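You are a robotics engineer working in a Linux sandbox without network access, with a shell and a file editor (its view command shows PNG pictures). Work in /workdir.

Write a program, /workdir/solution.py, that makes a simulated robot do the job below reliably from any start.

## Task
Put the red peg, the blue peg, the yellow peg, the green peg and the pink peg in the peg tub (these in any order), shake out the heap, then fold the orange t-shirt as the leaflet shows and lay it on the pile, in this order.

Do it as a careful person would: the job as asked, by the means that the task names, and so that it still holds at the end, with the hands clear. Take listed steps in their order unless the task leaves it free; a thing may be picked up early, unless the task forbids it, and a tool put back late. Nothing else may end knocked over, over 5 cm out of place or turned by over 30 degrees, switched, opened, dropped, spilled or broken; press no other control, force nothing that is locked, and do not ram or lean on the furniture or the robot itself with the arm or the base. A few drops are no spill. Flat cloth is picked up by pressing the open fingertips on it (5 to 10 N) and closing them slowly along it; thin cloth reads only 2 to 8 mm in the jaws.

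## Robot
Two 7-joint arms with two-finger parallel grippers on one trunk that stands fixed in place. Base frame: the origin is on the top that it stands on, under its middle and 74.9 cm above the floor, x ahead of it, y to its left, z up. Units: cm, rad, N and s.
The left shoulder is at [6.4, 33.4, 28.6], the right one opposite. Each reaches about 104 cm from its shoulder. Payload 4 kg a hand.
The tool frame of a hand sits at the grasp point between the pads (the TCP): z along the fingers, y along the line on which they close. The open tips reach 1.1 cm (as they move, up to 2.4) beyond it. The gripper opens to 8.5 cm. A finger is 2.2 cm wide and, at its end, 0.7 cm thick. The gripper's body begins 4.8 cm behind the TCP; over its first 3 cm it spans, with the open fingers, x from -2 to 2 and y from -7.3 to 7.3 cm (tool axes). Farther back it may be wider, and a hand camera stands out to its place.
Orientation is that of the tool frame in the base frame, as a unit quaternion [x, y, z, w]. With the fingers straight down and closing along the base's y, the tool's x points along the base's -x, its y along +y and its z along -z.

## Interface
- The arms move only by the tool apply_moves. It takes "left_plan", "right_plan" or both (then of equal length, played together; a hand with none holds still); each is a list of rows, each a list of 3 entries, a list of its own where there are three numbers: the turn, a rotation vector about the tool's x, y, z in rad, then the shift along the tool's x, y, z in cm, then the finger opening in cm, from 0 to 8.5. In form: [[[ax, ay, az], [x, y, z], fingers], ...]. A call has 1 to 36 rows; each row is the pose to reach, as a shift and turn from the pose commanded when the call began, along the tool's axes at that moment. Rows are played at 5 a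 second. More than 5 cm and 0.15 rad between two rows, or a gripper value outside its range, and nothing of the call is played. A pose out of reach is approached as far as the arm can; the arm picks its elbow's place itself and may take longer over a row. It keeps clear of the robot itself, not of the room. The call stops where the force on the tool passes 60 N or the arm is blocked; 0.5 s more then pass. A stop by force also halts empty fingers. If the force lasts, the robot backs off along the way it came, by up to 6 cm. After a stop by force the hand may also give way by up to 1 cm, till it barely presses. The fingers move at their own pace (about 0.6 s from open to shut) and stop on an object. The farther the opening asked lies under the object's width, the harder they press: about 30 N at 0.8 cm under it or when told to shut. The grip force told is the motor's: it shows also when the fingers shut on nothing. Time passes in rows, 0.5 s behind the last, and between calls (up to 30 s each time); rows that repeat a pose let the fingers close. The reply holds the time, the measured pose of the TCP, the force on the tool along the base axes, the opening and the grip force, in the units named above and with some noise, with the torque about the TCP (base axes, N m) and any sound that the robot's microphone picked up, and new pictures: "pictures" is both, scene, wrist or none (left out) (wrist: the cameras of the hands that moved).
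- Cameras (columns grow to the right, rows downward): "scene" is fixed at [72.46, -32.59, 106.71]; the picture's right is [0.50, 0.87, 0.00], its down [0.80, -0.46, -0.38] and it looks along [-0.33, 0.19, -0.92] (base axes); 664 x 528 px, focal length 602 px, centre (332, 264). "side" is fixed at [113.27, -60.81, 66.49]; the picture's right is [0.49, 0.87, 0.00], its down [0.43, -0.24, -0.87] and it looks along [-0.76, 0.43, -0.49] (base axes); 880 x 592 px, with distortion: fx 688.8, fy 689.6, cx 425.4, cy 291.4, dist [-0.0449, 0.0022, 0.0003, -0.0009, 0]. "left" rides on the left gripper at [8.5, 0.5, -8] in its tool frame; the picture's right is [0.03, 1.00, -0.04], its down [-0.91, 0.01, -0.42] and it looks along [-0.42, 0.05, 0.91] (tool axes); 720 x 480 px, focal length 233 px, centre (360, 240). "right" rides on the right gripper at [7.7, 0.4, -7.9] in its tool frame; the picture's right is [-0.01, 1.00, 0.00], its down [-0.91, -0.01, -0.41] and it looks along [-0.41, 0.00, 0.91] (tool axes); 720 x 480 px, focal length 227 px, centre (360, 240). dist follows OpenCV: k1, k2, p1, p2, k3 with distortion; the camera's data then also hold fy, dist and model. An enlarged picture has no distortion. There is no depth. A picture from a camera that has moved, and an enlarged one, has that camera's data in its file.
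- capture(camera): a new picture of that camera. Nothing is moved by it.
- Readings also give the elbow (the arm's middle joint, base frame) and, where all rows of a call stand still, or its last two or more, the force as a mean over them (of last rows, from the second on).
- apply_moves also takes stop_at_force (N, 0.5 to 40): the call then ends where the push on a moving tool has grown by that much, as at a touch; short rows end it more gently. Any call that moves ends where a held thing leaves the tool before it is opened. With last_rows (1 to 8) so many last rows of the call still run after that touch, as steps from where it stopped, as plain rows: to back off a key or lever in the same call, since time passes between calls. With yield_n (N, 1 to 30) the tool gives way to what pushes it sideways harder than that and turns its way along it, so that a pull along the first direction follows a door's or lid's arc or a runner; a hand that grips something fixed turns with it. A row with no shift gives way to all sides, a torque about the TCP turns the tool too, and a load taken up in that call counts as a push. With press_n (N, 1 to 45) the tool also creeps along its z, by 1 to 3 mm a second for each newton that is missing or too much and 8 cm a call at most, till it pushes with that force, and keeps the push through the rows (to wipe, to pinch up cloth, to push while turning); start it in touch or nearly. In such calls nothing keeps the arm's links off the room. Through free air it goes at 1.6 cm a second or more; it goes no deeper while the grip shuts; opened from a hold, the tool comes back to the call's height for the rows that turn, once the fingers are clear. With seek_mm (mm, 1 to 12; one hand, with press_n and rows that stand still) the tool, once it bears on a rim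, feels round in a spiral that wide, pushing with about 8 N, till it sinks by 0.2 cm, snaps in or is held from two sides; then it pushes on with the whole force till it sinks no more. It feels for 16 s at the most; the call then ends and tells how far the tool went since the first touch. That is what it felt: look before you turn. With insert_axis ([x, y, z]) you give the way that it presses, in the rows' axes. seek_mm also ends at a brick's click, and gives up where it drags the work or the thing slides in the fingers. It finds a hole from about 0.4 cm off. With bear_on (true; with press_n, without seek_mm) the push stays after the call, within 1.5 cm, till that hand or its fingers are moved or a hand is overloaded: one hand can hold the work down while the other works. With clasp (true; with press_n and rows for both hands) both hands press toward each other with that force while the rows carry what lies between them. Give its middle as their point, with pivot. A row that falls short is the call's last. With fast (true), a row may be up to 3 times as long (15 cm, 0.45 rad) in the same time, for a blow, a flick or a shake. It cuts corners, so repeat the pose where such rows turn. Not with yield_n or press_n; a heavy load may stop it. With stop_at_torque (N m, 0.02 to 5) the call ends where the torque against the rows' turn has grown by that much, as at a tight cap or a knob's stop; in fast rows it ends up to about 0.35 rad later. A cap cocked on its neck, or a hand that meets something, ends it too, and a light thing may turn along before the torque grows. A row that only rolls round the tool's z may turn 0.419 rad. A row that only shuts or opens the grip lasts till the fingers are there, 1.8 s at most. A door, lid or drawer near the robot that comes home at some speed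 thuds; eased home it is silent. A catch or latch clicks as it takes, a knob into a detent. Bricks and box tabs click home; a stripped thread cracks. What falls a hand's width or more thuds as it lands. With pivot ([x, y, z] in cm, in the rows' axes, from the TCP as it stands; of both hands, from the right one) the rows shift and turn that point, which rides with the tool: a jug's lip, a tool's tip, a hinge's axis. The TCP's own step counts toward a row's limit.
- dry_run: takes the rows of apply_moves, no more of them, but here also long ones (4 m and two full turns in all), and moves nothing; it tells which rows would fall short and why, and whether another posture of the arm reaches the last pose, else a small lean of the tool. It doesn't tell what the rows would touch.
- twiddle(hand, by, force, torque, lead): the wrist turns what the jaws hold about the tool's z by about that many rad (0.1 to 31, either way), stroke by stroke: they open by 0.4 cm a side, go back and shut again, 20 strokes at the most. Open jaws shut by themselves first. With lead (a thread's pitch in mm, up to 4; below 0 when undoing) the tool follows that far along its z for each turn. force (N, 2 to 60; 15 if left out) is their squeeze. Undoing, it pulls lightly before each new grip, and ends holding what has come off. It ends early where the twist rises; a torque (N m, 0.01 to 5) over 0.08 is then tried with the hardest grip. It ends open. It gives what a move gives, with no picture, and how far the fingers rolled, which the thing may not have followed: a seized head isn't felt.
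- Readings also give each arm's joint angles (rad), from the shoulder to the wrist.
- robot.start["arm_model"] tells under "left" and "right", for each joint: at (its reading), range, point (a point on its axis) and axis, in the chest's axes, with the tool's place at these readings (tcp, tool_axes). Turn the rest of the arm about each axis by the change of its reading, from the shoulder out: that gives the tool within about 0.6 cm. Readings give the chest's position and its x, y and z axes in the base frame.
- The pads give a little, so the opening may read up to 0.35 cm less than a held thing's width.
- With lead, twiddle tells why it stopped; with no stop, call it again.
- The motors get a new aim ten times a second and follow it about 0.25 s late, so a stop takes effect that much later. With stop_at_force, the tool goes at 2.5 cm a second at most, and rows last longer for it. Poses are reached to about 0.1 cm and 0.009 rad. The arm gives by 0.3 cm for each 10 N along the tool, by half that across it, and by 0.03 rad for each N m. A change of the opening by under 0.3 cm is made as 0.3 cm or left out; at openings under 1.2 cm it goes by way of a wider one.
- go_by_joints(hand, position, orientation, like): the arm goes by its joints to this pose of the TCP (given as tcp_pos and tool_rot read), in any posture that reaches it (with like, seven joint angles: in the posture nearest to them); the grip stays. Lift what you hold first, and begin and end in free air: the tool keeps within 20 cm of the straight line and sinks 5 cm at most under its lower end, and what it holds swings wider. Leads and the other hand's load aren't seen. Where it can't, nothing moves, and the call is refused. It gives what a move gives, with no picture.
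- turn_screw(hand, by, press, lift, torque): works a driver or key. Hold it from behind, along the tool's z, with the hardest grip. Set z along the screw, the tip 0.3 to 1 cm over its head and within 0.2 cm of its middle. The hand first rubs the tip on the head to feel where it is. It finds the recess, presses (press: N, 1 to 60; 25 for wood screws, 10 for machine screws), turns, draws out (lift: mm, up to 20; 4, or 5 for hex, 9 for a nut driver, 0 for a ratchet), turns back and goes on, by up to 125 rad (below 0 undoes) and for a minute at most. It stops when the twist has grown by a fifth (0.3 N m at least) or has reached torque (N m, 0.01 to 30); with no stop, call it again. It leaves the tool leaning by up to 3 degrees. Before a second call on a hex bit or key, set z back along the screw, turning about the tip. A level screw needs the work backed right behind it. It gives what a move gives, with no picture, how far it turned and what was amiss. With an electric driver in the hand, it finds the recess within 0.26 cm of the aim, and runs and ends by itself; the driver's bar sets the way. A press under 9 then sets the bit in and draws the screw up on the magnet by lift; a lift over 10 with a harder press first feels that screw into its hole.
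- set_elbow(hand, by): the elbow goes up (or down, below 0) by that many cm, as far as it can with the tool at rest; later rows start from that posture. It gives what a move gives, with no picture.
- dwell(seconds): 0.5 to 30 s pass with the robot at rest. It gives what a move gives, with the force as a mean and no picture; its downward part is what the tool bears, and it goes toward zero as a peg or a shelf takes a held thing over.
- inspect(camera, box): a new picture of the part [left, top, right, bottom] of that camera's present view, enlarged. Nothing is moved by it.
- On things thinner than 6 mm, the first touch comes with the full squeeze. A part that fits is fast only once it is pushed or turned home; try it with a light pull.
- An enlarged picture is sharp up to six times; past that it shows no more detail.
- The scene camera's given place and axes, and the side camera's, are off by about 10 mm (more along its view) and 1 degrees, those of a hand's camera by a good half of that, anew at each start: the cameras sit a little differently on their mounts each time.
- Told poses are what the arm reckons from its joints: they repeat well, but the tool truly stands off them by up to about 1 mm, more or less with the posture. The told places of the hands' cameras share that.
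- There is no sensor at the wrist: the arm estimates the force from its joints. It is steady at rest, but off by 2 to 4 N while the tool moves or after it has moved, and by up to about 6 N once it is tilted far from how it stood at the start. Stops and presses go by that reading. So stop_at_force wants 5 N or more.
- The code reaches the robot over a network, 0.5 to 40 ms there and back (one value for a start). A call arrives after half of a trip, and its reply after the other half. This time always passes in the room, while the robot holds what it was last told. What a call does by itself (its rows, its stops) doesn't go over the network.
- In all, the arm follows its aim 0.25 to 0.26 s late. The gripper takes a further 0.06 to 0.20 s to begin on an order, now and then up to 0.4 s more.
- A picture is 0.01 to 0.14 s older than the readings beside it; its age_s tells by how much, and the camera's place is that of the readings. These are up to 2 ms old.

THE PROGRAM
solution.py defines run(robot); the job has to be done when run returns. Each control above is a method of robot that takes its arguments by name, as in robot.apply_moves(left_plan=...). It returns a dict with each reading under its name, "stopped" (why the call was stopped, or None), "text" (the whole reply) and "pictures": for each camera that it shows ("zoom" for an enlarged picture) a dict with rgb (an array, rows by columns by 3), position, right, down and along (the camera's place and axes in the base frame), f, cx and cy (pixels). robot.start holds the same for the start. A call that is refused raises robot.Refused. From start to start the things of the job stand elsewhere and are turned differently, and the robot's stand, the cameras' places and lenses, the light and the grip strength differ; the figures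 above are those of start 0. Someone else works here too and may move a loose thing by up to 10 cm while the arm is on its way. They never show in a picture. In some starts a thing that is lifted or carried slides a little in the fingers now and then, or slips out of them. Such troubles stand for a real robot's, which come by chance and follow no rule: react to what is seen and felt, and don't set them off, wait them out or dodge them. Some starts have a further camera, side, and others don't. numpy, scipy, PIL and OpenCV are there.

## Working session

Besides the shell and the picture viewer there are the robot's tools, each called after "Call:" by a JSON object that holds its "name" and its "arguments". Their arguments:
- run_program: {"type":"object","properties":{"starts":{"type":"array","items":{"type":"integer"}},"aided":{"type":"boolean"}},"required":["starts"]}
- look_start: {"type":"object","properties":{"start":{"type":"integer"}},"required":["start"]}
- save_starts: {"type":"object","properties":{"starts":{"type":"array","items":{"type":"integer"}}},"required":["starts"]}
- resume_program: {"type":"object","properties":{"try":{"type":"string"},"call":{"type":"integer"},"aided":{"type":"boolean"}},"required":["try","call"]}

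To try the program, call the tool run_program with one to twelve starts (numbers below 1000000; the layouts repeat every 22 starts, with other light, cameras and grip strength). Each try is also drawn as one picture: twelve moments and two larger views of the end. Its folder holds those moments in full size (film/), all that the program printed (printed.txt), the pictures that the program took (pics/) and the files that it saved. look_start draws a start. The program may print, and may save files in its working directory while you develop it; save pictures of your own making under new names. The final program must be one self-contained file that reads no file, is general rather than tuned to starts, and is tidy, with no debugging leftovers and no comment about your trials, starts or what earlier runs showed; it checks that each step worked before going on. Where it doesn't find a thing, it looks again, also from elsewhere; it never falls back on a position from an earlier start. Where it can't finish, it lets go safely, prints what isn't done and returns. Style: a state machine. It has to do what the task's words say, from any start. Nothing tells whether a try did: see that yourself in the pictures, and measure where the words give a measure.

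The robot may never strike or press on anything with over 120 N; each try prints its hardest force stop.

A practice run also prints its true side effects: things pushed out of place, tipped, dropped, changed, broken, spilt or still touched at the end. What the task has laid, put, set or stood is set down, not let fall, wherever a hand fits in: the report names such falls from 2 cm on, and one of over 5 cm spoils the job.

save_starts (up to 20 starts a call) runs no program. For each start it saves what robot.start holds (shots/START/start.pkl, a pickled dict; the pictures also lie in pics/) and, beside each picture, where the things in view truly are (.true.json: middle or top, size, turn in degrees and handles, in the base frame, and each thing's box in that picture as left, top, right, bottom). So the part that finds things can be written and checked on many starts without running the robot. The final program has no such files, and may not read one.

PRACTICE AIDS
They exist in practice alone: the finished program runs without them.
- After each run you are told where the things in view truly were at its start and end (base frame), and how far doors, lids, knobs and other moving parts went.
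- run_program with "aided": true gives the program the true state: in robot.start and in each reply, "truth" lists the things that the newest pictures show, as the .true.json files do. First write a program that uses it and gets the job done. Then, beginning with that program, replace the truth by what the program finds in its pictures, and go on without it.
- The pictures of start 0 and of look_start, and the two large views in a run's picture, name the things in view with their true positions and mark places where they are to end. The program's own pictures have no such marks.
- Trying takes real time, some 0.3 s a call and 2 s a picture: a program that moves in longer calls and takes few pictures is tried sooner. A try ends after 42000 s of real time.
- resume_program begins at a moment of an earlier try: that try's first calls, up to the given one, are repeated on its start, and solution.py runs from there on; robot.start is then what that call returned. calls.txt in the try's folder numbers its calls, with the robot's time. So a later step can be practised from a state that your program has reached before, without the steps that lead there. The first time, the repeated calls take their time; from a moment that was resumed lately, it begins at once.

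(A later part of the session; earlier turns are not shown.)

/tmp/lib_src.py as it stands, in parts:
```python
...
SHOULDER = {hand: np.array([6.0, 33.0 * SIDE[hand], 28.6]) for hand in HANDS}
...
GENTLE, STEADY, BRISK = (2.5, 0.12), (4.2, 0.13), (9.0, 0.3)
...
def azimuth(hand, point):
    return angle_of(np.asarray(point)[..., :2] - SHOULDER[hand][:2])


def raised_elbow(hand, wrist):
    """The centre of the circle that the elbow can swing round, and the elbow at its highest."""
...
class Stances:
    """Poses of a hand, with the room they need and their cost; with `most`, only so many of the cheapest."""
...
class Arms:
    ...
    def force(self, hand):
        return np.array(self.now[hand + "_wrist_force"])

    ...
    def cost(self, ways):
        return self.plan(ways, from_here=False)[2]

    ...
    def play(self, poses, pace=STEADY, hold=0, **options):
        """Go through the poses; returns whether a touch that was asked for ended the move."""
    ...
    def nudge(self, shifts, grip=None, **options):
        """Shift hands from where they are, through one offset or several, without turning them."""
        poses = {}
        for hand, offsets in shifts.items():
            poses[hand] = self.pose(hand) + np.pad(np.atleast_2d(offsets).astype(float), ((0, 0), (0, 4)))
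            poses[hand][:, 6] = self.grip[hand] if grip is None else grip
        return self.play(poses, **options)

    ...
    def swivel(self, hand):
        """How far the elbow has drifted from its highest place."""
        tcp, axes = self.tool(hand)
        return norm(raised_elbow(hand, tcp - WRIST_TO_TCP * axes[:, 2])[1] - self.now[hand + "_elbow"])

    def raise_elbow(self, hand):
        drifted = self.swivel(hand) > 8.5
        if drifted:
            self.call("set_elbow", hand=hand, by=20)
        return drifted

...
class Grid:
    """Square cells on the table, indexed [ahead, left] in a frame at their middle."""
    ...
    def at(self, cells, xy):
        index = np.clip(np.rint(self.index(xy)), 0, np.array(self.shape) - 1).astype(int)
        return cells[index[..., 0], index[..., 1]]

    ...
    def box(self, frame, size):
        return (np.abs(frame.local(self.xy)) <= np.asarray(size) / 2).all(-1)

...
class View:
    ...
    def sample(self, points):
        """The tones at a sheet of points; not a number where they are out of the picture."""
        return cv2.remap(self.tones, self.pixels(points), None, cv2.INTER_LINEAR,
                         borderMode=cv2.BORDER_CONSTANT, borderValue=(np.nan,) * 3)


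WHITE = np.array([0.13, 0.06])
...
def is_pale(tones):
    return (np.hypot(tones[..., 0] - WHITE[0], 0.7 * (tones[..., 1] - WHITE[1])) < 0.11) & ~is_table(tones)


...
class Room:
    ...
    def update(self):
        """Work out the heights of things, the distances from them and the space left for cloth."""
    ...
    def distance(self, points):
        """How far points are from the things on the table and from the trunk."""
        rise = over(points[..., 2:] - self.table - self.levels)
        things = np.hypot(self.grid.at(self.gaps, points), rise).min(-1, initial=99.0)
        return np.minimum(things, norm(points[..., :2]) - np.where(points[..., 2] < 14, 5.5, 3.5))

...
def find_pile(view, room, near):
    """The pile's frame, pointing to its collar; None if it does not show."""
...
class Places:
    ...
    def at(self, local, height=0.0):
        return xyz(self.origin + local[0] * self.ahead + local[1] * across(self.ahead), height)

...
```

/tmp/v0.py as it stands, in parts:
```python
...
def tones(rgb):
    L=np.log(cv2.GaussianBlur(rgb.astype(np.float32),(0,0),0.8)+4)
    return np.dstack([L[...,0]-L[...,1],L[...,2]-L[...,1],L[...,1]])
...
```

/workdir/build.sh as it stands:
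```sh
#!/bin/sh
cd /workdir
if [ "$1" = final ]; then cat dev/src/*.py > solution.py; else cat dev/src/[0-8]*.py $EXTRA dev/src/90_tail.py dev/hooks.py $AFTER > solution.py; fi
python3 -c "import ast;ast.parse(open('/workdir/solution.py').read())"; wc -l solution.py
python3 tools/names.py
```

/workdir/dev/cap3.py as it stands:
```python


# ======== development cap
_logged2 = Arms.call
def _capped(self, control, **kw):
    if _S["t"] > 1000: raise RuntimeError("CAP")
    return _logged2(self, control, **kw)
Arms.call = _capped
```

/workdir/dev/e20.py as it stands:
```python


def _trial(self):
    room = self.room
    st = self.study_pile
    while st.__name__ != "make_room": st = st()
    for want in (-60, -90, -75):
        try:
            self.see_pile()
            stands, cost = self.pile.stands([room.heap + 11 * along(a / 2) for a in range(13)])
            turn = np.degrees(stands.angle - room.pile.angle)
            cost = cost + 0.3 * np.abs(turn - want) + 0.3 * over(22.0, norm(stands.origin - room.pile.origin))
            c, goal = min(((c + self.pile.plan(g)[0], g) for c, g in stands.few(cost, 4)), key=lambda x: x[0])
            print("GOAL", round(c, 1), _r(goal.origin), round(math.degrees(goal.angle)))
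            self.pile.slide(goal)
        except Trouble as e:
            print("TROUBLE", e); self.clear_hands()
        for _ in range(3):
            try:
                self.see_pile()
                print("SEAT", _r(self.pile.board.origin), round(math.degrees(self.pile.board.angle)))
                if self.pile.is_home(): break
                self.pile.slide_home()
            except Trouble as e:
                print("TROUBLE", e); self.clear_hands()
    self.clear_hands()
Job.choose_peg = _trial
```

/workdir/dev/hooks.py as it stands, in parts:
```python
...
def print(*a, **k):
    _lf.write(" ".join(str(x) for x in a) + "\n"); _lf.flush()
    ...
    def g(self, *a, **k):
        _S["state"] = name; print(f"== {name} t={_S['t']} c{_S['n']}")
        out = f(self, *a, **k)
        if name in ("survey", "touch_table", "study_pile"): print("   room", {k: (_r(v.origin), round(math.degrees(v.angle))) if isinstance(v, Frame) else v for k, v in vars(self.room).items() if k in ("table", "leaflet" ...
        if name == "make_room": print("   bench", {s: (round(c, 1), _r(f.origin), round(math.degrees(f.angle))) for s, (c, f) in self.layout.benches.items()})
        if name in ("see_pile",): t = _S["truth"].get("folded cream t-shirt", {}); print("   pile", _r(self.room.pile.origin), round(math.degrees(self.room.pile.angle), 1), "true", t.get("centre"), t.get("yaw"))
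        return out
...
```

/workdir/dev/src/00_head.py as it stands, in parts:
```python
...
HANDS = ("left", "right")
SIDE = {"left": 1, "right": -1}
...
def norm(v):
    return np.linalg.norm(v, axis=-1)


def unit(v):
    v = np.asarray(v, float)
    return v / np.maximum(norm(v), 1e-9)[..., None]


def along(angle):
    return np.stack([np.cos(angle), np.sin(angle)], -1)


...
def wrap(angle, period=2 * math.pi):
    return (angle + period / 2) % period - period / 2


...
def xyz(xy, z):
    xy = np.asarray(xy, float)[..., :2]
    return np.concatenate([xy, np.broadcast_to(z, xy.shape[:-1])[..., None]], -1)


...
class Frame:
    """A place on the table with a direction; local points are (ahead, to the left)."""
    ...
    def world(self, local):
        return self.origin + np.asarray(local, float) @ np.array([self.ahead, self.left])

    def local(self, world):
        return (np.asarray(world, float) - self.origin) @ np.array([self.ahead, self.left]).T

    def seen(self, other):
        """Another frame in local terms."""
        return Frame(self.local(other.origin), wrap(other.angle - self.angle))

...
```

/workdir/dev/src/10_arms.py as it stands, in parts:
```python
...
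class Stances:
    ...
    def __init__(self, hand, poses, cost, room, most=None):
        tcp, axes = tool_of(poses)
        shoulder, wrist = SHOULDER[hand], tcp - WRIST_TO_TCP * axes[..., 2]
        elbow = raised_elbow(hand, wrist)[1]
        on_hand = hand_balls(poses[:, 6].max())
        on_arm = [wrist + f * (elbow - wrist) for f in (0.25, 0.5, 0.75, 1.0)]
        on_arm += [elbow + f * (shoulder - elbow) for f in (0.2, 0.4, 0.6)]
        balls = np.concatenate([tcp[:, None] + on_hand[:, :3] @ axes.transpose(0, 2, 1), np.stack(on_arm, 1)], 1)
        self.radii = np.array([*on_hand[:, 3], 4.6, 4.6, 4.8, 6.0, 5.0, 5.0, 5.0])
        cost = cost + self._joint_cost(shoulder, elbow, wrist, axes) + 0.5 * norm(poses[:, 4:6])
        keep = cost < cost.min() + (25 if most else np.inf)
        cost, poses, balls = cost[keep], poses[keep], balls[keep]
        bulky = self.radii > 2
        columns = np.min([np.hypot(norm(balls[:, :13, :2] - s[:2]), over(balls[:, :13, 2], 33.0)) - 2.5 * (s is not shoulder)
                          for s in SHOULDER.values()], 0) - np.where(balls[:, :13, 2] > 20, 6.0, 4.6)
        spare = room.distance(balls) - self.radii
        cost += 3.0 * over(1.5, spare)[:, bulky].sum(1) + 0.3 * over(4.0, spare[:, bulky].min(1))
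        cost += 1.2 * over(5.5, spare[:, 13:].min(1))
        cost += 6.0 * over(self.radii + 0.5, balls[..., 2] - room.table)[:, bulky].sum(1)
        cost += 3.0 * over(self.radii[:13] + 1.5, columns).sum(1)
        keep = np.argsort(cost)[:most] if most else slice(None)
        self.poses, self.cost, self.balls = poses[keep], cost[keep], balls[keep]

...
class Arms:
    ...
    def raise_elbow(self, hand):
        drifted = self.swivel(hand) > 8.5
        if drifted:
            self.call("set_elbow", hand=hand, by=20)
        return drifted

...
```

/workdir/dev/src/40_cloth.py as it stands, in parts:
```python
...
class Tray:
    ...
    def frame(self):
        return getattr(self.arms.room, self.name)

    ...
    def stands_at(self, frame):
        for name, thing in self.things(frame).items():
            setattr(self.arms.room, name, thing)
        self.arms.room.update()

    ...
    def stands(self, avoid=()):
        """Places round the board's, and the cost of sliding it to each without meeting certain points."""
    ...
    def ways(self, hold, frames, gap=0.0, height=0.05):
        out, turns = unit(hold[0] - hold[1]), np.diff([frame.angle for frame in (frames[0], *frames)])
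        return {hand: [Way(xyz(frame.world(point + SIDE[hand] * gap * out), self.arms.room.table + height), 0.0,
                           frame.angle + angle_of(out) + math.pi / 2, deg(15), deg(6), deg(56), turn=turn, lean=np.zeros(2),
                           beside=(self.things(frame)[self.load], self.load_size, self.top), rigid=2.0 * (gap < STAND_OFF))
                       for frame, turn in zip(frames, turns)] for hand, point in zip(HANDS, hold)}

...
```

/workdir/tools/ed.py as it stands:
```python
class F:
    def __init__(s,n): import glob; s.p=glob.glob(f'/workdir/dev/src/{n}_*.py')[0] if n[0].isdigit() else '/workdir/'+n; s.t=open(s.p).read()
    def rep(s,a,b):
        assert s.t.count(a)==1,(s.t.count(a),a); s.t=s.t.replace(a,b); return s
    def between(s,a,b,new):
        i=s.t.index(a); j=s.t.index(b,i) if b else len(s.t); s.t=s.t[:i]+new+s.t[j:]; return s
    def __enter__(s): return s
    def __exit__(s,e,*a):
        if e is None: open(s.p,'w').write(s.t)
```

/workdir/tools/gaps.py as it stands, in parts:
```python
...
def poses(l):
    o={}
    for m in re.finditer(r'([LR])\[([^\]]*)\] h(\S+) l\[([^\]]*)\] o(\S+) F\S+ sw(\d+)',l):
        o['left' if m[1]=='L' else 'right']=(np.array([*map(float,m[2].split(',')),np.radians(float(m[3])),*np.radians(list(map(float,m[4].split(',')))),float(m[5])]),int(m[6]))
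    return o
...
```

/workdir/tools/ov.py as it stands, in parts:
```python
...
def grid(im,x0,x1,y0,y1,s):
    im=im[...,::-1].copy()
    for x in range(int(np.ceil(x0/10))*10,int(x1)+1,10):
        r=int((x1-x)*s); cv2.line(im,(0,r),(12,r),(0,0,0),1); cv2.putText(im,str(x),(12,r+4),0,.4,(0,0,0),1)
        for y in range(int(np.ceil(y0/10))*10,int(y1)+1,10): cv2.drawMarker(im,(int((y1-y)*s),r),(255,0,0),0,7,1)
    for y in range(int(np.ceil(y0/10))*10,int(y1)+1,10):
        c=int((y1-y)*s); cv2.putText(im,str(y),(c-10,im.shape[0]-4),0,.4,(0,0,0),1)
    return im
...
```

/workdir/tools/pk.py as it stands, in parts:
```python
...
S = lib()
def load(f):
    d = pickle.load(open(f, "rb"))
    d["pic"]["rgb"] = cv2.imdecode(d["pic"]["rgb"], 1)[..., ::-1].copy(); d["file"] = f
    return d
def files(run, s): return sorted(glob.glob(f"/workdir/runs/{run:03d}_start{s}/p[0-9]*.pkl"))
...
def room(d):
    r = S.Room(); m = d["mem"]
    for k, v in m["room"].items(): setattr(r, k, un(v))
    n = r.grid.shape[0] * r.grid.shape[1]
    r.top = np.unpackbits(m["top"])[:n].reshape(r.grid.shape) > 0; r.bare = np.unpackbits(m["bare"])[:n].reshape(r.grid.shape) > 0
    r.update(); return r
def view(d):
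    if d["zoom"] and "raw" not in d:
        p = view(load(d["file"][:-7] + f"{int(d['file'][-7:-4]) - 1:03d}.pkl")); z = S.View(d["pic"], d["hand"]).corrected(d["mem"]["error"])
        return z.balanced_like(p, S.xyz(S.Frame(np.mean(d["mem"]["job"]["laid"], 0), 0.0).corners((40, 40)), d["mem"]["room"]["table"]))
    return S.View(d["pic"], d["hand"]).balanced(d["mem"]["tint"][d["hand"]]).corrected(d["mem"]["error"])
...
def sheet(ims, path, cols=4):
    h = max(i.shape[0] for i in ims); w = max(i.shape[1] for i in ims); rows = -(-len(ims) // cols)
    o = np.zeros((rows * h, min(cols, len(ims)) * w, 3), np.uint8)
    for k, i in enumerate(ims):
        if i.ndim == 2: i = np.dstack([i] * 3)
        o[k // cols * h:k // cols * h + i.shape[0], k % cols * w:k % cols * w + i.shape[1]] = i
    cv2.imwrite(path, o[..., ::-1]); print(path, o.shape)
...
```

View /workdir/runs/044_start125/film.png

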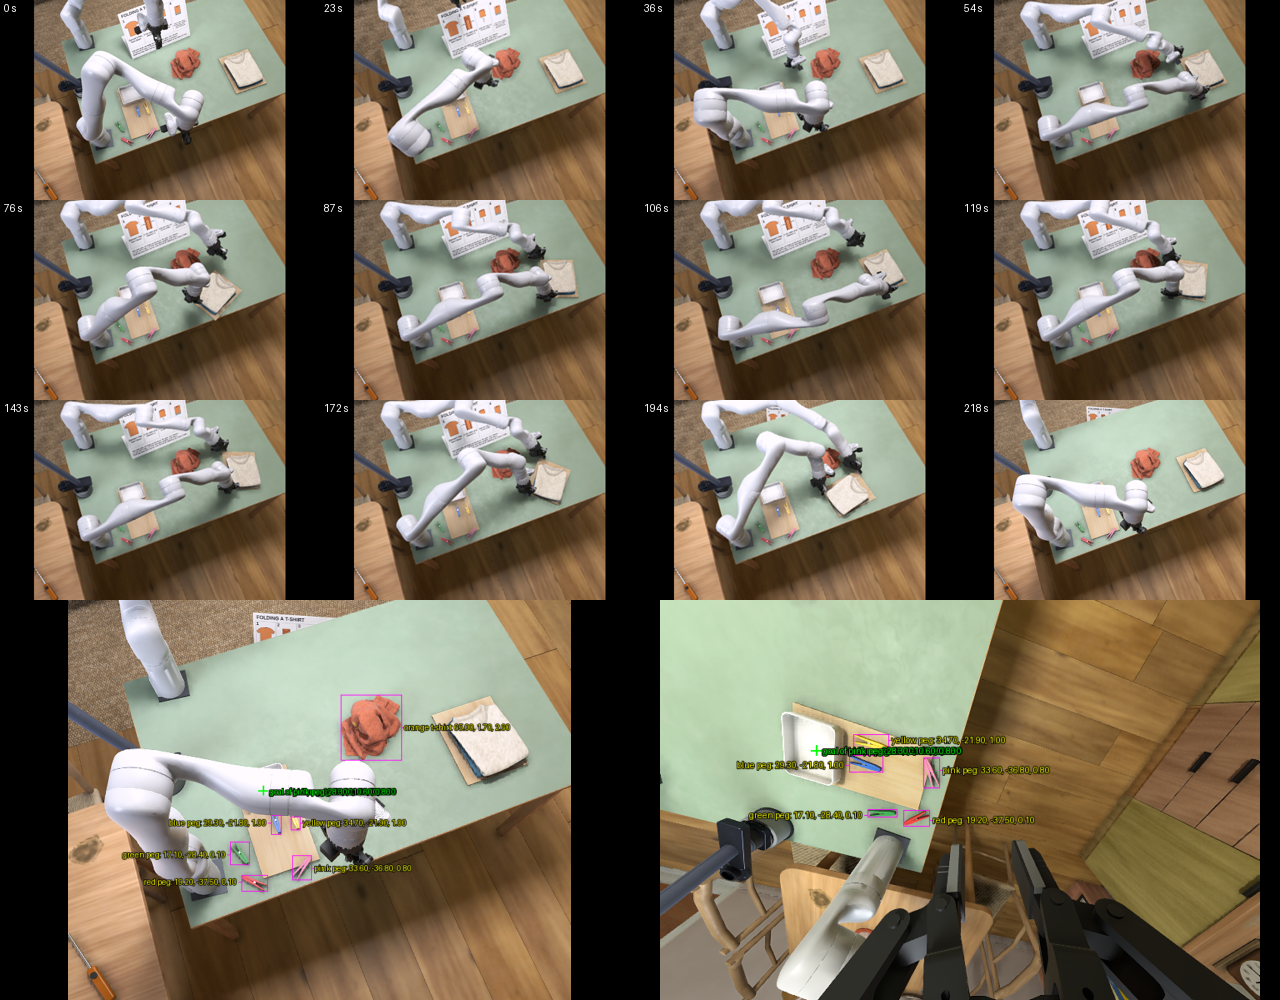

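```bash
cd /workdir && sh_() { grep -B$3 -A${4:-0} -m1 "$2" runs/044_start$1/log.txt | grep -v '^==' | sed -E 's/\[[0-9]+s\] t=[0-9.]+ //; s/^ +//; s/ qL.*//; s/apply_m/m/; s/ o0.0//g' | cut -c1-170; echo; }; sh_ 125 'leant' 12 1; sh_ 123 leant 3 2; sh_ 81 leant 4;  sh_ 112 leant 4 1; sh_ 125 'did not hold' 10; sh_ 84 'did not hold' 10; sh_ 114 'passed its limit' 3
```

```text
c92 m4 L[87.3,-8.4,9.6] h33 l[39,-22] F[0,-2,0] sw1 R[55.4,-19,10.1] h18 l[2,-8] F[0,-1,1] sw1
c93 m10 L[53.7,-17.2,23.4] h15 l[19,-15] o4.0 F[0,-2,1] sw0 R[42,-44,36] h15 l[-0,-0] o3.0 F[0,-0,2] sw0
c94 capture
pile [70.8, -23.2] 22.0 true [71.2, -23.1, 3.5] -69.0
SEAT [2.4, 0.8] -8
plan worst 7.5 0.19s 
plan worst 7.5 0.20s 
plan worst 7.5 0.22s 
c95 m9 L[87.7,-11,10.5] h14 l[43,-24] F[1,-2,5] sw1 R[54.8,-18.8,10.1] h14 l[-0,-0] F[1,-0,1] sw0
c96 dwell
plan worst 7.5 0.09s 
c97 m5 L[87.1,-10.9,-0.4] h29 l[28,-39] F[-1,-1,-0] sw5 R[54.8,-18.8,-0.4] h14 l[4,-15] F[1,0,1] sw4 !! the left upper arm leant on something, up to 13 N / heard: thud, t
c98 m2 L[85.2,-11.3,-0.5] h29 l[28,-39] F[1,-1,0] sw7 R[57,-18.3,-0.4] h14 l[6,-23] F[-0,-1,0] sw6

c95 m6 L[83.8,-5.5,0.3] h-139 l[28,-19] F[21,16,3] sw8 R[62.1,-22.2,-0] h39 l[-1,-1] F[-13,-13,7] sw8
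c96 m6 L[80.6,-8,0.3] h-150 l[24,-24] F[21,13,6] sw10 R[56.1,-20.3,-0.1] h29 l[-1,-1] F[-13,-8,6] sw7
c97 m1 L[80.4,-8.9,-0.2] h-151 l[24,-25] F[-1,3,7] sw10 R[55.1,-20.4,-0.1] h29 l[-1,-1] F[2,3,3] sw7
c98 m5 L[83.3,-6.1,9.8] h-152 l[26,-22] F[0,1,-1] sw8 R[53.5,-21.6,10.5] h27 l[-0,-0] F[0,2,-1] sw7 !! the left upper arm leant on something, up to 25 N
c99 m14 L[41.9,43.9,35.9] h-45 l[0,0] o3.0 F[0,-1,-0] sw1 R[69.4,-11.8,25.9] h-60 l[12,3] o4.0 F[-1,1,1] sw2

c102 capture
pile [73.6, -23.1] 18.0 true [73.2, -23.2, 3.5] -67.0
SEAT [-0.7, -0.4] 4
c103 m17 L[85.6,-11.1,9.1] h-143 l[30,-28] F[0,-1,-1] sw8 R[54.8,-23.6,10.2] h7 l[0,-0] F[-0,3,-1] sw4
c104 m5 L[85.9,-11.1,3] h-143 l[29,-29] F[1,0,-1] sw9 R[54.6,-23.6,2.2] h18 l[-1,-0] F[-1,-0,-2] sw5 !! the left upper arm leant on something, up to 27 N / stopped in row

c52 m11 L[68.4,-16.9,10] h-8 l[19,-19] F[-1,0,0] sw0 R[94.7,-27.9,9.8] h-23 l[42,8] F[2,-1,-2] sw1
plan worst 14.2 0.07s 
c53 m6 L[68.4,-16.8,-0.2] h-8 l[2,-33] F[-1,0,1] sw3 R[94.8,-28.1,-0.2] h-38 l[39,40] F[-1,-1,-0] sw4
plan worst 14.2 0.06s 
c54 m2 L[70.7,-17.8,0.3] h-8 l[0,-40] F[-1,0,2] sw3 R[92.6,-27.1,-0.1] h-38 l[34,34] F[2,-2,0] sw5 !! the left upper arm leant on something, up to 43 N / hardest press of
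c55 m5 L[71.3,-18.2,2.6] h-9 l[1,-41] F[-0,0,-1] sw3 R[92.1,-26.8,-0.1] h-38 l[35,34] F[1,-0,-2] sw5 !! the left upper arm leant on something, up to 66 N / hardest press 

c51 m15 L[88.4,3.3,9.1] h85 l[39,-10] F[1,-1,0] sw4 R[93.8,-30.3,8.9] h85 l[40,3] F[2,-1,0] sw9
c52 set_elb R[94.1,-30.2,10] h85 l[40,3] F[2,-2,2] sw4
c53 m5 L[88.3,3,-0.2] h85 l[40,-10] F[2,-1,1] sw4 R[94.2,-30.1,-0.3] h100 l[39,7] F[1,-1,1] sw6
c54 m2 L[88.7,0.6,-0.4] h85 l[39,-9] F[2,-0,-1] sw5 R[93.7,-27.8,-0.4] h100 l[40,7] F[1,-2,2] sw6
c55 m5 L[89.1,0.4,-0.4] h85 l[39,-9] F[-2,10,0] sw5 R[93.6,-27.7,-0.4] h99 l[40,5] F[2,-14,1] sw5
c56 m7 L[88.4,0.7,-0.3] h75 l[30,-13] F[2,17,2] sw2 R[87.1,-27.7,-0.2] h88 l[24,-3] F[2,-20,2] sw3
c57 m6 L[86.9,0.1,-0.1] h63 l[30,-13] F[7,15,3] sw2 R[80.4,-27.1,-0.2] h77 l[16,-5] F[1,-17,4] sw3
c58 m6 L[84.2,-4.2,0.3] h51 l[30,-16] F[3,1,6] sw1 R[73.8,-24,-0.6] h66 l[8,-3] F[-0,-3,3] sw3
c59 m1 L[85,-2.5,0.3] h51 l[30,-16] F[1,-0,7] sw1 R[73,-25.5,-0.6] h66 l[8,-3] F[0,1,5] sw3
c60 m4 L[86.4,1.1,9.2] h47 l[32,-11] F[1,-2,-0] sw2 R[71.3,-28.9,9.7] h63 l[7,-4] F[1,0,1] sw3
TROUBLE the hands did not hold the board

c36 set_elb L[95.6,36.2,9.8] h-111 l[40,-8] F[1,1,-1] sw3
plan worst 6.0 0.06s 
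c37 m5 L[95.7,36.2,-0.6] h-111 l[37,-14] F[2,0,-2] sw4 R[76,9,-0.5] h69 l[25,-3] F[0,-2,-0] sw0
plan worst 6.0 0.05s 
c38 m2 L[94.3,34.3,-0.5] h-111 l[37,-14] F[2,2,-0] sw5 R[77.3,10.8,-0.6] h69 l[32,-6] F[1,-0,1] sw1
c39 m5 L[94.1,34.5,-0.5] h-110 l[38,-13] F[8,10,-2] sw5 R[77.9,10.9,-0.4] h68 l[32,-7] F[-9,-12,5] sw0
c40 m7 L[91.5,29.7,-0.5] h-114 l[28,-17] F[8,21,-2] sw4 R[80.2,3.3,-0.3] h78 l[25,-1] F[-6,-18,8] sw0
c41 m6 L[88.4,22.6,-0.6] h-105 l[23,-7] F[-0,1,0] sw2 R[81.5,-2.4,0.3] h89 l[25,6] F[4,-0,5] sw2
c42 m1 L[88.8,23.7,-0.6] h-105 l[24,-7] F[1,1,-2] sw2 R[80.9,-3.6,0.1] h89 l[25,5] F[2,2,9] sw2
c43 m4 L[89.3,26.6,9.9] h-105 l[33,-2] F[1,1,-1] sw2 R[79.9,-6,8.9] h89 l[23,7] F[-0,0,-0] sw3
TROUBLE the hands did not hold the board

c58 m17 L[94.8,-7,9.3] h43 l[48,-21] F[1,-0,0] sw1 R[77,-35.5,9.9] h43 l[21,-2] F[-0,1,0] sw9
c59 set_elb R[77.1,-35.5,10.3] h43 l[21,-2] F[-0,1,0] sw4
plan worst 8.7 0.07s 
c60 m5 L[94.9,-6.9,-0.2] h72 l[52,-22] F[2,-1,1] sw1 R[76.9,-35.6,-0.2] h58 l[7,-4] F[-0,-1,0] sw4 !! stopped in row 5 (left hand): the force on the tool passed its limit
```

```bash
cd /workdir && grep -v '^==' runs/044_start118/log.txt | sed -E 's/\[[0-9]+s\] t=[0-9.]+ //; s/^ +//; s/ qL.*//; s/apply_m/m/; s/ o0.0//g' | grep -v '^plan' | awk '/GOAL 9.2/{p=1} p' | grep -n 'pile\|GOAL\|TROUB' | cut -c1-150; for r in 034 035 036 037 043; do grep -l 'leant' runs/${r}_*/log.txt; done
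```

```text
1:GOAL 9.2 [70.5, -16.5] 36
24:pile [69.6, -17.8] 33.0 true [70.1, -17.6, 4.0] -57.0
48:pile [91.2, -7.2] 125.0 true [91.2, -7.2, 4.0] 35.0
56:pile [91.3, -7.1] -54.0 true [91.2, -7.2, 4.0] 35.0
57:GOAL 9.3 [73.3, -19.1] -129
79:pile [72.4, -20.2] -132.0 true [72.9, -19.7, 4.0] -43.0
96:pile [72.4, -19.8] -185.0 true [73.0, -19.8, 4.0] -96.0
108:TROUBLE a move fell short
120:pile [92.5, -13.2] -221.0 true [93.0, -13.6, 4.0] -134.0
134:Not done: put the pegs in the tub; shake out the heap; fold the t-shirt; lay it neatly on the pile
runs/036_start81/log.txt
```

```bash
cd /workdir && grep -v '^==' runs/044_start118/log.txt | sed -E 's/\[[0-9]+s\] t=[0-9.]+ //; s/^ +//; s/ qL.*//; s/apply_m/m/; s/ o0.0//g' | grep -v '^plan' | awk '/GOAL 9.2/{p=1} p' | sed -n '46,56p' | cut -c1-150; cat tools/raw.py; grep leant -B3 runs/036_start81/log.txt | cut -c1-220 | head
```

```text
c110 m13 L[83.4,6.9,41] h-75 l[49,-8] o4.0 F[-1,2,-1] sw1 R[42.1,-44.1,36] h30 l[0,0] o4.0 F[0,1,0] sw0
c111 capture
pile [91.2, -7.2] 125.0 true [91.2, -7.2, 4.0] 35.0
SEAT [-0.0, -0.6] 0
c112 m11 L[42,43.8,35.8] h-30 l[-0,-0] o4.0 F[-1,1,-1] sw0 R[72.4,-14.8,22.9] h30 l[23,7] o4.0 F[0,-0,-0] sw1
c113 capture
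c114 m12 L[62.3,-7.6,31.3] h-60 l[19,-15] o4.0 F[-0,1,-2] sw3 R[42.1,-43.9,36.1] h30 l[0,0] o4.0 F[1,0,1] sw1
c115 capture
c116 m13 L[41.9,43.9,36] h-30 l[0,0] o4.0 F[-0,-0,-0] sw0 R[72.6,-14.7,26.7] h30 l[23,7] o4.0 F[-0,1,1] sw1
c117 capture
pile [91.3, -7.1] -54.0 true [91.2, -7.2, 4.0] 35.0
import sys; sys.path.insert(0,'/workdir/tools')
from pk import *
ims=[]; run=int(sys.argv[1]); W=int(os.environ.get('W',450))
for a in sys.argv[2:]:
    r,s,c=([run]+list(map(int,a.split(':'))))[-3:]
    d=load(f'/workdir/runs/{r:03d}_start{s}/p{c:03d}.pkl'); i=d['pic']['rgb']; im=cv2.resize(i,(W,W*i.shape[0]//i.shape[1]),interpolation=cv2.INTER_AREA); label(im,a); ims.append(im)
sheet(ims,'/workdir/view/a.png',int(os.environ.get('N',4)))
   c192 [1715s] t=370.2 apply_m2 L[89.4,1.4,-0.3] h-82 l[40,0] o0.0 F[0,2,2] sw2 R[93.5,-27.4,-0.3] h98 l[32,5] o0.0 F[-0,2,2] sw8
   c193 [1718s] t=371.7 apply_m5 L[89.9,0.9,-0.3] h-82 l[40,1] o0.0 F[-2,12,3] sw2 R[93.5,-27.4,-0.2] h97 l[32,3] o0.0 F[1,-11,2] sw8
   c194 [1737s] t=379.4 apply_m36 L[82,15.5,0.2] h-142 l[12,-2] o0.0 F[19,11,-2] sw5 R[58.1,1.9,-0.4] h38 l[-1,-1] o0.0 F[-14,-12,6] sw8
   c195 [1742s] t=380.5 apply_m2 L[84.5,16.5,1.4] h-141 l[13,-2] o0.0 F[-1,-1,-1] sw1 R[55.5,0.6,-0.4] h38 l[-1,-1] o0.0 F[1,1,0] sw8 !! the left upper arm leant on something, up to 53 N / hardest press of base, trunk or
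   c196 [1744s] t=381.9 apply_m3 L[84.5,16.8,8.7] h-150 l[19,-7] o0.0 F[-1,-0,-1] sw6 R[55.7,0.6,10.1] h30 l[0,-0] o0.0 F[0,2,1] sw7 !! the left upper arm leant on something, up to 53 N / hardest press of base, trunk or 
```

```bash
cd /workdir && W=600 N=2 python3 tools/raw.py 44 118:111 118:113 118:115 118:117
```

```text
/workdir/view/a.png (800, 1200, 3)
```

View /workdir/view/a.png

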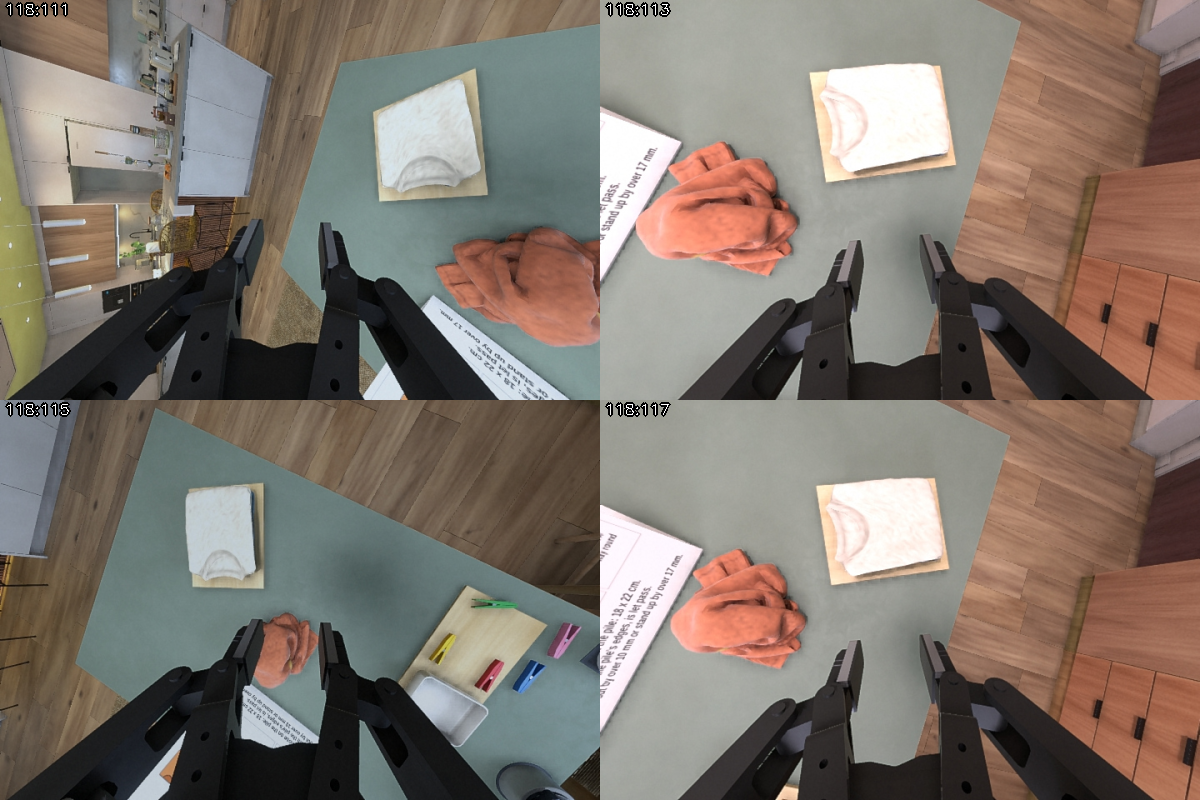

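```bash
cd /workdir && cat > tools/tmp.py <<'E'
import sys; sys.path.insert(0,'/workdir/tools')
from pk import *
ims=[]
fr=S.fit_rectangle
def f(grid,a,b,*k):
    o=fr(grid,a,b,*k); print(round(o[1],2),end=' '); ims.append(cv2.resize((a*255).astype(np.uint8),(300,300))); return o
S.fit_rectangle=f
for c in (113,117):
    d=load(f"/workdir/runs/044_start118/p{c:03d}.pkl"); v=view(d); r=room(d)
    print(v.tint, S.find_pile(v,r,r.pile)); g=S.Grid(r.pile,(44,44),0.25); t=v.sample(S.xyz(g.xy,4.3)); print(np.median(t[g.box(r.pile,(10,10))],0), np.median(t[g.box(S.Frame(r.pile.world((8,0)),r.pile.angle),(4,8))],0))
    ims.append(cv2.resize((S.is_pale(t)*255).astype(np.uint8),(300,300)))
sheet(ims,'/workdir/view/a.png',6)
E
python3 tools/tmp.py; cat tools/pilecheck.py
```

```text
[-0.00822091 -0.04691815  5.129314  ] None
[0.00822091 0.03696089 0.42554575] [0.03151185 0.01902442 0.40044874]
[-0.0075345 -0.048599   5.0870943] None
[0.02639014 0.02472785 0.4473216 ] [0.03118783 0.02302781 0.44301045]
/workdir/view/a.png (300, 600, 3)
import sys,math; sys.path.insert(0,'/workdir/tools')
from pk import *
E=[]
for f in sorted(sum((glob.glob(f'/workdir/runs/{int(r):03d}_start*/p[0-9]*.pkl') for r in sys.argv[1:]),[])):
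    d=pickle.load(open(f,'rb'))
    if d['state'] not in('study_pile','see_pile') or 'folded cream t-shirt' not in d['truth'] or d['zoom']: continue
    d=load(f); c=d['truth']['folded cream t-shirt']; o=d['truth']['orange t-shirt']
    if o['centre'][2]>4: continue
    T=S.Frame(np.array(c['centre'][:2]),math.radians(c['yaw']+90)); r_=room(d); p=S.find_pile(view(d),r_,r_.pile)
    if not p: print(f[14:],'none',T.origin,room(d).pile.origin.round()); continue
    e=[*T.local(p.origin),math.degrees(S.wrap(p.angle-T.angle,math.pi))]; E.append(e)
    if np.abs(e[:2]).max()>1.2 or abs(e[2])>4: print(f[14:],np.round(e,1),d['state'],round(math.degrees(p.angle)))
print(len(E),np.median(E,0).round(2),np.std(E,0).round(2))
```

View /workdir/view/a.png

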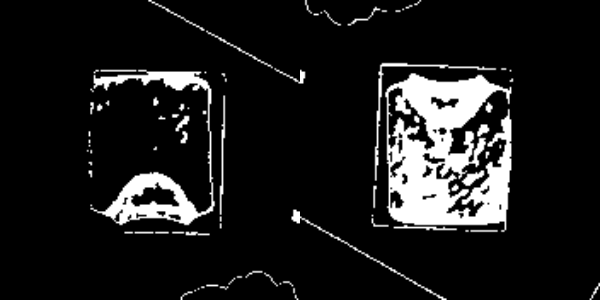

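```bash
cd /workdir && (python3 tools/pilecheck.py 44 43 37 36 > /tmp/pc0.txt; cat /tmp/pc0.txt | cut -c1-110) ; cat tools/pegcheck.py tools/surv.py; python3 - <<'E'
import sys; sys.path.insert(0,'tools')
from ed import F
with F('20') as f:
    f.rep('''        self.tint = np.zeros(3, np.float32)
''','''        self.tint = np.zeros(3, np.float32)
        self.burnt_out = (red > math.log(255)) & (np.minimum(green, blue) > math.log(240))
''')
    f.rep('''self.tones + (self.tint - tint), tint
''','''self.tones + (self.tint - tint), tint
        self.tones[self.burnt_out, :2] = WHITE
''')
E
python3 tools/pilecheck.py 44 43 37 36 | cut -c1-110
```

```text
043_start118/p093.pkl none [91.6 -7.5] [93. -8.]
043_start118/p181.pkl none [91.6 -7.5] [92. -8.]
044_start118/p018.pkl none [91.6 -7.5] [93. -8.]
044_start118/p022.pkl none [91.6 -7.5] [92. -8.]
044_start118/p053.pkl none [91.3 -7.5] [91. -8.]
044_start118/p057.pkl none [91.3 -7.5] [91. -8.]
044_start118/p061.pkl none [91.3 -7.5] [92. -7.]
044_start118/p065.pkl none [91.3 -7.5] [91. -8.]
044_start118/p083.pkl none [ 70.1 -17.6] [ 70. -17.]
044_start118/p087.pkl none [ 70.1 -17.6] [ 70. -18.]
044_start118/p105.pkl none [91.2 -7.2] [92. -8.]
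044_start118/p109.pkl none [91.2 -7.2] [91. -7.]
044_start118/p113.pkl none [91.2 -7.2] [91. -7.]
044_start118/p117.pkl none [91.2 -7.2] [91. -7.]
044_start118/p132.pkl none [ 72.9 -19.7] [ 73. -19.]
044_start118/p136.pkl none [ 72.9 -19.7] [ 73. -20.]
044_start118/p151.pkl none [ 73.  -19.8] [ 72. -20.]
044_start118/p168.pkl none [ 93.  -13.6] [90. -9.]
044_start118/p170.pkl [-1.8 -0.1 -2. ] see_pile 134
044_start118/p172.pkl none [ 93.  -13.6] [ 92. -12.]
044_start81/p102.pkl [ 0.3  0.  -5. ] see_pile 198
044_start84/p048.pkl none [91.1  3.7] [92.  9.]
273 [-0.23 -0.03  1.  ] [0.21 0.14 0.93]
import sys,time; sys.path.insert(0,'/workdir/tools')
from pk import *
run=int(sys.argv[1]); show=[]
for s in map(int,sys.argv[2:]):
    out=[]
    for f in files(run,s):
        d=load(f)
        if d['state'] not in('choose_peg','take_peg','stow_peg'): continue
        r=room(d); v=view(d); T=d['truth']; tub=T['peg tub']['centre']
        left={k[:-4]:t for k,t in T.items() if k.endswith(' peg') and S.norm(np.subtract(t['centre'],tub)[:2])>6.5}
        o=''
        if d['state']!='take_peg':
            tb=S.find_tub(v,r)
            if tb is None: o+=' notub'
            elif S.norm(tb.origin-tub[:2])>0.45: o+=f" tub{np.round(tb.origin-tub[:2],1)}"
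        if d['state']=='choose_peg':
            r.tub=tb or r.tub; r.board=S.find_board(v,r,r.board) or r.board; pegs=S.find_pegs(v,r,S.Grid(r.board,(76,66),0.2)); e=r.board.origin-T["peg board"]["centre"][:2] if "peg board" in T else np.zeros(2); o+=f" board{np.round(e,1)}"*int(S.norm(e)>0.85)
            o+=''.join(' miss:'+c for c in left if c not in pegs)
        elif d['state']=='take_peg':
            if not left: continue
            tip=v.position+v.axes[2]*19; c=min(left,key=lambda c:S.norm(tip[:2]-left[c]['centre'][:2]))
            pegs=S.find_pegs(v,r,S.Grid(S.Frame(np.array(left[c]['centre'][:2]),0.),(30,30),0.1))
            if c not in pegs: o+=' miss:'+c
            pegs={k:p for k,p in pegs.items() if k==c}
        else: pegs={}
        for c,p in pegs.items():
            if c not in left or S.norm(p.frame.origin-left[c]['centre'][:2])>3: o+=f' false:{c}{np.round(p.frame.origin)}'
            elif d['state']=='take_peg':
                e=S.Frame(np.array(left[c]['centre'][:2]),np.radians(left[c]['yaw'])).local(p.frame.origin)
                if abs(e).max()>0.45: o+=f' {c}{np.round(e,1)}L{p.length:.1f}'
        if o: out.append(f[-7:-4]+d['state'][0]+o)
    print(s,'; '.join(out)[:700])
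"""survey check on all runs"""
from pk import *
import math
def err(f, t):
    if f is None or t is None: return "None"
    c = t.get("centre") or t.get("top"); return f"{S.norm(f.origin - c[:2]):4.1f} {((math.degrees(f.angle) - t['yaw']) + 45) % 90 - 45:3.0f}"
def cases(starts=None, every=False):
    out = {}
    for d in sorted(glob.glob("/workdir/runs/0*_start*")):
        run, s = int(os.path.basename(d)[:3]), int(d.split("start")[1])
        if (len(glob.glob(d + "/p*.pkl")) > 7 and run >= 26 or os.path.exists(d + "/survey.pkl")) and (not starts or s in starts): out[(s, run) if every else s] = (run, s, d)
    return sorted(out.values(), key=lambda c: (c[1] % 22, c[0]))
def get(run, s, d):
    c = f"/tmp/surv_{run}_{s}.pkl"
    if run >= 26:
        ds = [load(f) for f in files(run, s)[:8]]; truth = ds[-1]["truth"]; mem = ds[6]["mem"]
        views = [S.View(x["pic"], x["hand"]).corrected(mem["error"]) for x in ds[:6]]; e = S.Eyes(None); e.balance(views); print([(e.tint[h] - mem["tint"][h])[:2].round(2).tolist() for h in S.HANDS], end=" "); return views, truth
    L = pickle.load(open(d + "/survey.pkl", "rb")); truth = {}; views = []; tint = {}
    for a, b in L:
        rep = a if isinstance(a, dict) else b
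        for x in rep["truth"]: truth[x["name"]] = x
        for h, p in rep["pictures"].items():
            if h in S.HANDS and len(views) < 6: views.append(S.View(p, h))
    e = S.Eyes(None); e.balance(views); e.calibrate(views); return views, truth
if __name__ == "__main__":
  for run, s, d in cases(list(map(int, sys.argv[1:])), os.environ.get("ALL")):
    views, truth = get(run, s, d)
    r = S.Room(); ok = r.survey(views)
    print(s, run, ok, "leaflet", err(r.leaflet, truth.get("folding leaflet")), "pile", err(r.pile, truth.get("folded cream t-shirt")), "board", err(r.board, truth.get("peg board")), "tub", err(r.tub, truth.get("peg tub")), flush=True)
037_start103/p229.pkl none [84.3  5.5] [84.  5.]
043_start123/p222.pkl none [ 77.9 -13.2] [ 77. -11.]
044_start118/p170.pkl [-1.8 -0.1 -2. ] see_pile 134
044_start123/p115.pkl none [ 98.1 -13.6] [ 98. -14.]
044_start81/p102.pkl none [ 73.2 -23.2] [ 73. -22.]
289 [-0.22 -0.03  1.  ] [0.22 0.14 0.85]
```

```bash
cd /workdir && python3 - <<'E'
import sys; sys.path.insert(0,'tools')
from ed import F
with F('25') as f:
    f.rep('''        cream &= norm(tones[..., :2] - np.nanmedian(tones[wide.at(patch, grid.xy)], 0)[:2]) < 0.06
''','''        white = norm(tones[..., :2] - WHITE) < 0.01
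        cream &= white | (norm(tones[..., :2] - np.nanmedian(tones[wide.at(patch, grid.xy) & ~white], 0)[:2]) < 0.06)
''')
with F('50') as f:
    f.rep('''            tray.stands_at(Frame(found.origin, aimed.angle + wrap(found.angle - aimed.angle, math.pi)))
''','''            tray.stands_at(Frame(found.origin, halfway + wrap(found.angle - halfway, math.pi)))
''')
    f.rep('''        expected = aimed = found = tray.frame
''','''        expected = aimed = found = tray.frame
        halfway = expected.angle + expected.seen(tray.came_from or expected).angle / 2
''')
with F('40') as f:
    f.between('''        arms, ends = self.arms, {}
''','''        try:
            arms.play(ends''','''        arms, ends = self.arms, {}
        turned = unit(np.subtract(*frame.world(hold))) - unit(np.subtract(*self.frame.world(hold)))
        for hand, pose in poses.items():
            tip = arms.tip(hand)
            sink = max(np.clip(0.03 * (7 - arms.force(hand)[2]), -0.4, 0.2), min(1.5 * (tip[2] - pose[2] - 0.15), 0.5))
            give = 0.35 * SIDE[hand] * turned @ along(azimuth(hand, tip))       # an arm that is pushed outward rises
            end = np.r_[frame.world(self.frame.local(tip[:2])), tip[2] - sink - give, pose[3:]]
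            ends[hand] = [arms.pose(hand) - [0, 0, sink, 0, 0, 0, 0], end]
''')
    f.rep("arms.play(ends, (1.4, 0.06), hold=1, clasp=True, press_n=18)","arms.play(ends, (1.4, 0.06), hold=1, clasp=True, press_n=CLASP)")
    f.rep("clasp=True, press_n=14)","clasp=True, press_n=CLASP)")
    f.rep("STAND_OFF = 2.8","STAND_OFF, CLASP = 2.8, 14")
    f.between("            outward = xyz(","            beside = self.ways(hold, [self.frame]",'''            outward = unit(np.subtract(*self.frame.world(hold)))
            arms.nudge({hand: xyz(2.3 * SIDE[hand] * outward, 0.6) for hand in HANDS}, pace=GENTLE)
''')
E
python3 tools/pilecheck.py 44 43 37 36 | cut -c1-110
```

```text
044_start118/p170.pkl [-1.8 -0.1 -2. ] see_pile 134
293 [-0.23 -0.02  1.  ] [0.22 0.14 0.86]
```

```bash
cd /workdir && cat > tools/tmp.py <<'E'
import sys,re; sys.path.insert(0,'/workdir/tools')
from pk import *
def spare(r,h,p):
    p=np.array([*p[:3],*np.radians(p[3:6]),0.0]); st=S.Stances(h,p[None],0.0,r); sp=(r.distance(st.balls)-st.radii)[0]
    return sp[13:].round(1), round(float(S.norm(st.balls[0,4]-S.SHOULDER[h])),1), st.cost.round(1)
for run,s,p in ((44,123,(82,-7.5,0.5,-151,25,-24)),(44,81,(85.9,-11.1,3,-143,29,-29)),(44,112,(71.3,-18.2,2.6,-9,1,-41)),(44,112,(70.7,-17.8,0.3,-8,0,-40)),(44,112,(68.4,-16.8,-0.2,-8,2,-33)),(36,81,(84.5,16.5,1.4,-141,13,-2)),(44,125,(87.1,-10.9,-0.4,29,28,-39))):
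    d=load(files(run,s)[-1]); r=room(d); print(run,s,*spare(r,'left',p), r.leaflet.origin.round(1), round(np.degrees(r.leaflet.angle)), d['truth']['folding leaflet']['centre'], d['truth']['folding leaflet']['yaw'])
for run in (43,37):
  for d0 in sorted(glob.glob(f"/workdir/runs/{run:03d}_start*")):
    s=int(d0.split('start')[1]); r=room(load(files(run,s)[-1])); r.pile=None; r.update(); out=[]; st=''
    for l in open(d0+'/log.txt'):
        if l.startswith('=='): st=l.split()[1]
        for m in re.finditer(r'([LR])\[([^\]]*)\] h(\S+) l\[([^\]]*)\] o\S+ F\S+ sw(\d+)',l):
            p=(*eval(m[2]),float(m[3]),*eval(m[4]))
            if p[2]>20: continue
            sp,span,c=spare(r,'left' if m[1]=='L' else 'right',p)
            if sp.min()<4.5: out.append((sp.min(),f"{l.split()[0]}{st[:7]}:{sp.min()}/sw{m[5]}/{span}"))
    print(run,s,len(out),' '.join(o[1] for o in sorted(out)[:4]))
E
python3 tools/tmp.py
```

```text
44 123 [15.4 14.1 13.8 13.6 10.7  7.3  8.3] 68.5 [0.9] [51.5 25.5] 2 [51.2, 25.2, 13.2] 2.0
44 81 [19.5 17.1 14.5 12.1  9.   6.   7.9] 70.7 [1.5] [52.3 27.6] 11 [52.3, 29.2, 12.7] 14.0
44 112 [20.8 18.5 16.1 12.2  9.3  5.7  2.6] 71.6 [13.8] [42.1 28.3] 6 [42.2, 27.5, 13.0] 6.0
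44 112 [20.1 17.9 15.5 12.5  8.8  5.3  2.3] 71.5 [22.8] [42.1 28.3] 6 [42.2, 27.5, 13.0] 6.0
44 112 [22.6 20.9 18.1 16.2 12.2  8.   4.3] 69.5 [13.3] [42.1 28.3] 6 [42.2, 27.5, 13.0] 6.0
36 81 [12.   9.3  7.6  4.9  4.2  3.   5.4] 73.3 [19.8] [52.3 27.6] 12 [52.4, 26.9, 12.7] 11.0
44 125 [13.7 11.3  9.5  6.8  4.9  2.8  5.8] 71.3 [11.6] [51.9 27.5] 11 [52.4, 27.0, 12.7] 11.0
43 112 1 c62take_pe:4.4/sw10/26.9
43 114 0 
43 116 0 
43 118 0 
43 120 0 
43 121 0 
43 123 0 
43 124 8 c44stow_pe:3.1/sw5/54.0 c45stow_pe:3.1/sw5/54.1 c43stow_pe:3.2/sw5/54.8 c59stow_pe:3.5/sw7/50.9
43 125 0 
43 127 0 
43 129 0 
43 131 0 
37 101 0 
37 102 8 c46stow_pe:3.0/sw4/54.5 c47stow_pe:3.0/sw4/54.4 c45stow_pe:3.1/sw5/54.9 c62stow_pe:3.4/sw5/51.1
37 103 1 c456see_pil:4.4/sw1/72.4
37 105 2 c225fold_he:1.1/sw2/53.4 c206fold_si:3.8/sw6/26.1
37 107 2 c276fold_si:3.3/sw2/28.2 c277fold_si:4.1/sw2/28.2
37 108 4 c411fold_he:3.6/sw4/53.7 c412fold_he:3.7/sw4/52.4 c424see_pil:3.9/sw0/72.1 c425see_pil:4.2/sw0/72.9
37 109 0 
37 111 7 c226lay_on_:2.3/sw8/39.4 c227lay_on_:2.8/sw8/37.8 c331fold_si:2.8/sw5/26.9 c460relay:3.0/sw7/52.3
37 88 0 
37 96 0 
37 98 0 
37 99 0 
```

```bash
cd /workdir && python3 - <<'E'
import sys; sys.path.insert(0,'tools')
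from ed import F
with F('10') as f:
    f.rep('''        on_arm += [elbow + f * (shoulder - elbow) for f in (0.2, 0.4, 0.6)]
''','''        sunk = raised_elbow(hand, wrist + unit(wrist - shoulder))[1]
        on_arm += [sunk + f * (shoulder - sunk) for f in (0.2, 0.4, 0.6)]
''')
    f.rep('''        drifted = self.swivel(hand) > 8.5
''','''        """Raise an elbow that has drifted, the sooner the nearer the arm is to things; returns whether it had."""
        upper_arm = np.linspace(self.now[hand + "_elbow"], SHOULDER[hand], 6)[:4]
        drifted = self.swivel(hand) > np.interp(self.room.distance(upper_arm).min(), (11.0, 16.0), (5.0, 8.5))
''')
with F('40') as f:
    f.rep('''            arms.play(ends, (1.4, 0.06), hold=1, clasp=True, press_n=CLASP)
''','''            arms.play(ends, (1.4, 0.06), hold=1, clasp=True, press_n=CLASP)
            for hand in HANDS:
                arms.raise_elbow(hand)
''')
with F('dev/e20.py') as f:
    f.rep("cost + 0.3 * np.abs(turn - want) + 0.3 *","cost + 0.15 * np.abs(stands.origin[:, 1] + 3) + 0.3 * np.abs(turn - want) + 0.2 *").rep("11 * along","9.5 * along").rep("c + self.pile.plan","c + 1.5 * self.pile.plan")
E
sed -n '/def push/,/def feel/p' dev/src/40_cloth.py; AFTER="dev/cap3.py dev/e20.py" ./build.sh; cp -r dev/src bak/src38
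```

```text
    def push(self, hold, frame, poses):
        """Slide the clasped board a short way, with the fingertips just on the table; returns whether they are still on it."""
        arms, ends = self.arms, {}
        turned = unit(np.subtract(*frame.world(hold))) - unit(np.subtract(*self.frame.world(hold)))
        for hand, pose in poses.items():
            tip = arms.tip(hand)
            sink = max(np.clip(0.03 * (7 - arms.force(hand)[2]), -0.4, 0.2), min(1.5 * (tip[2] - pose[2] - 0.15), 0.5))
            give = 0.35 * SIDE[hand] * turned @ along(azimuth(hand, tip))       # an arm that is pushed outward rises
            end = np.r_[frame.world(self.frame.local(tip[:2])), tip[2] - sink - give, pose[3:]]
            ends[hand] = [arms.pose(hand) - [0, 0, sink, 0, 0, 0, 0], end]
        try:
            arms.play(ends, (1.4, 0.06), hold=1, clasp=True, press_n=CLASP)
            for hand in HANDS:
                arms.raise_elbow(hand)
        finally:
            clasped = self.feel(hold, frame.angle)
        return clasped

    def feel(self, hold, angle):
2459 solution.py
undefined spot pt 671
```

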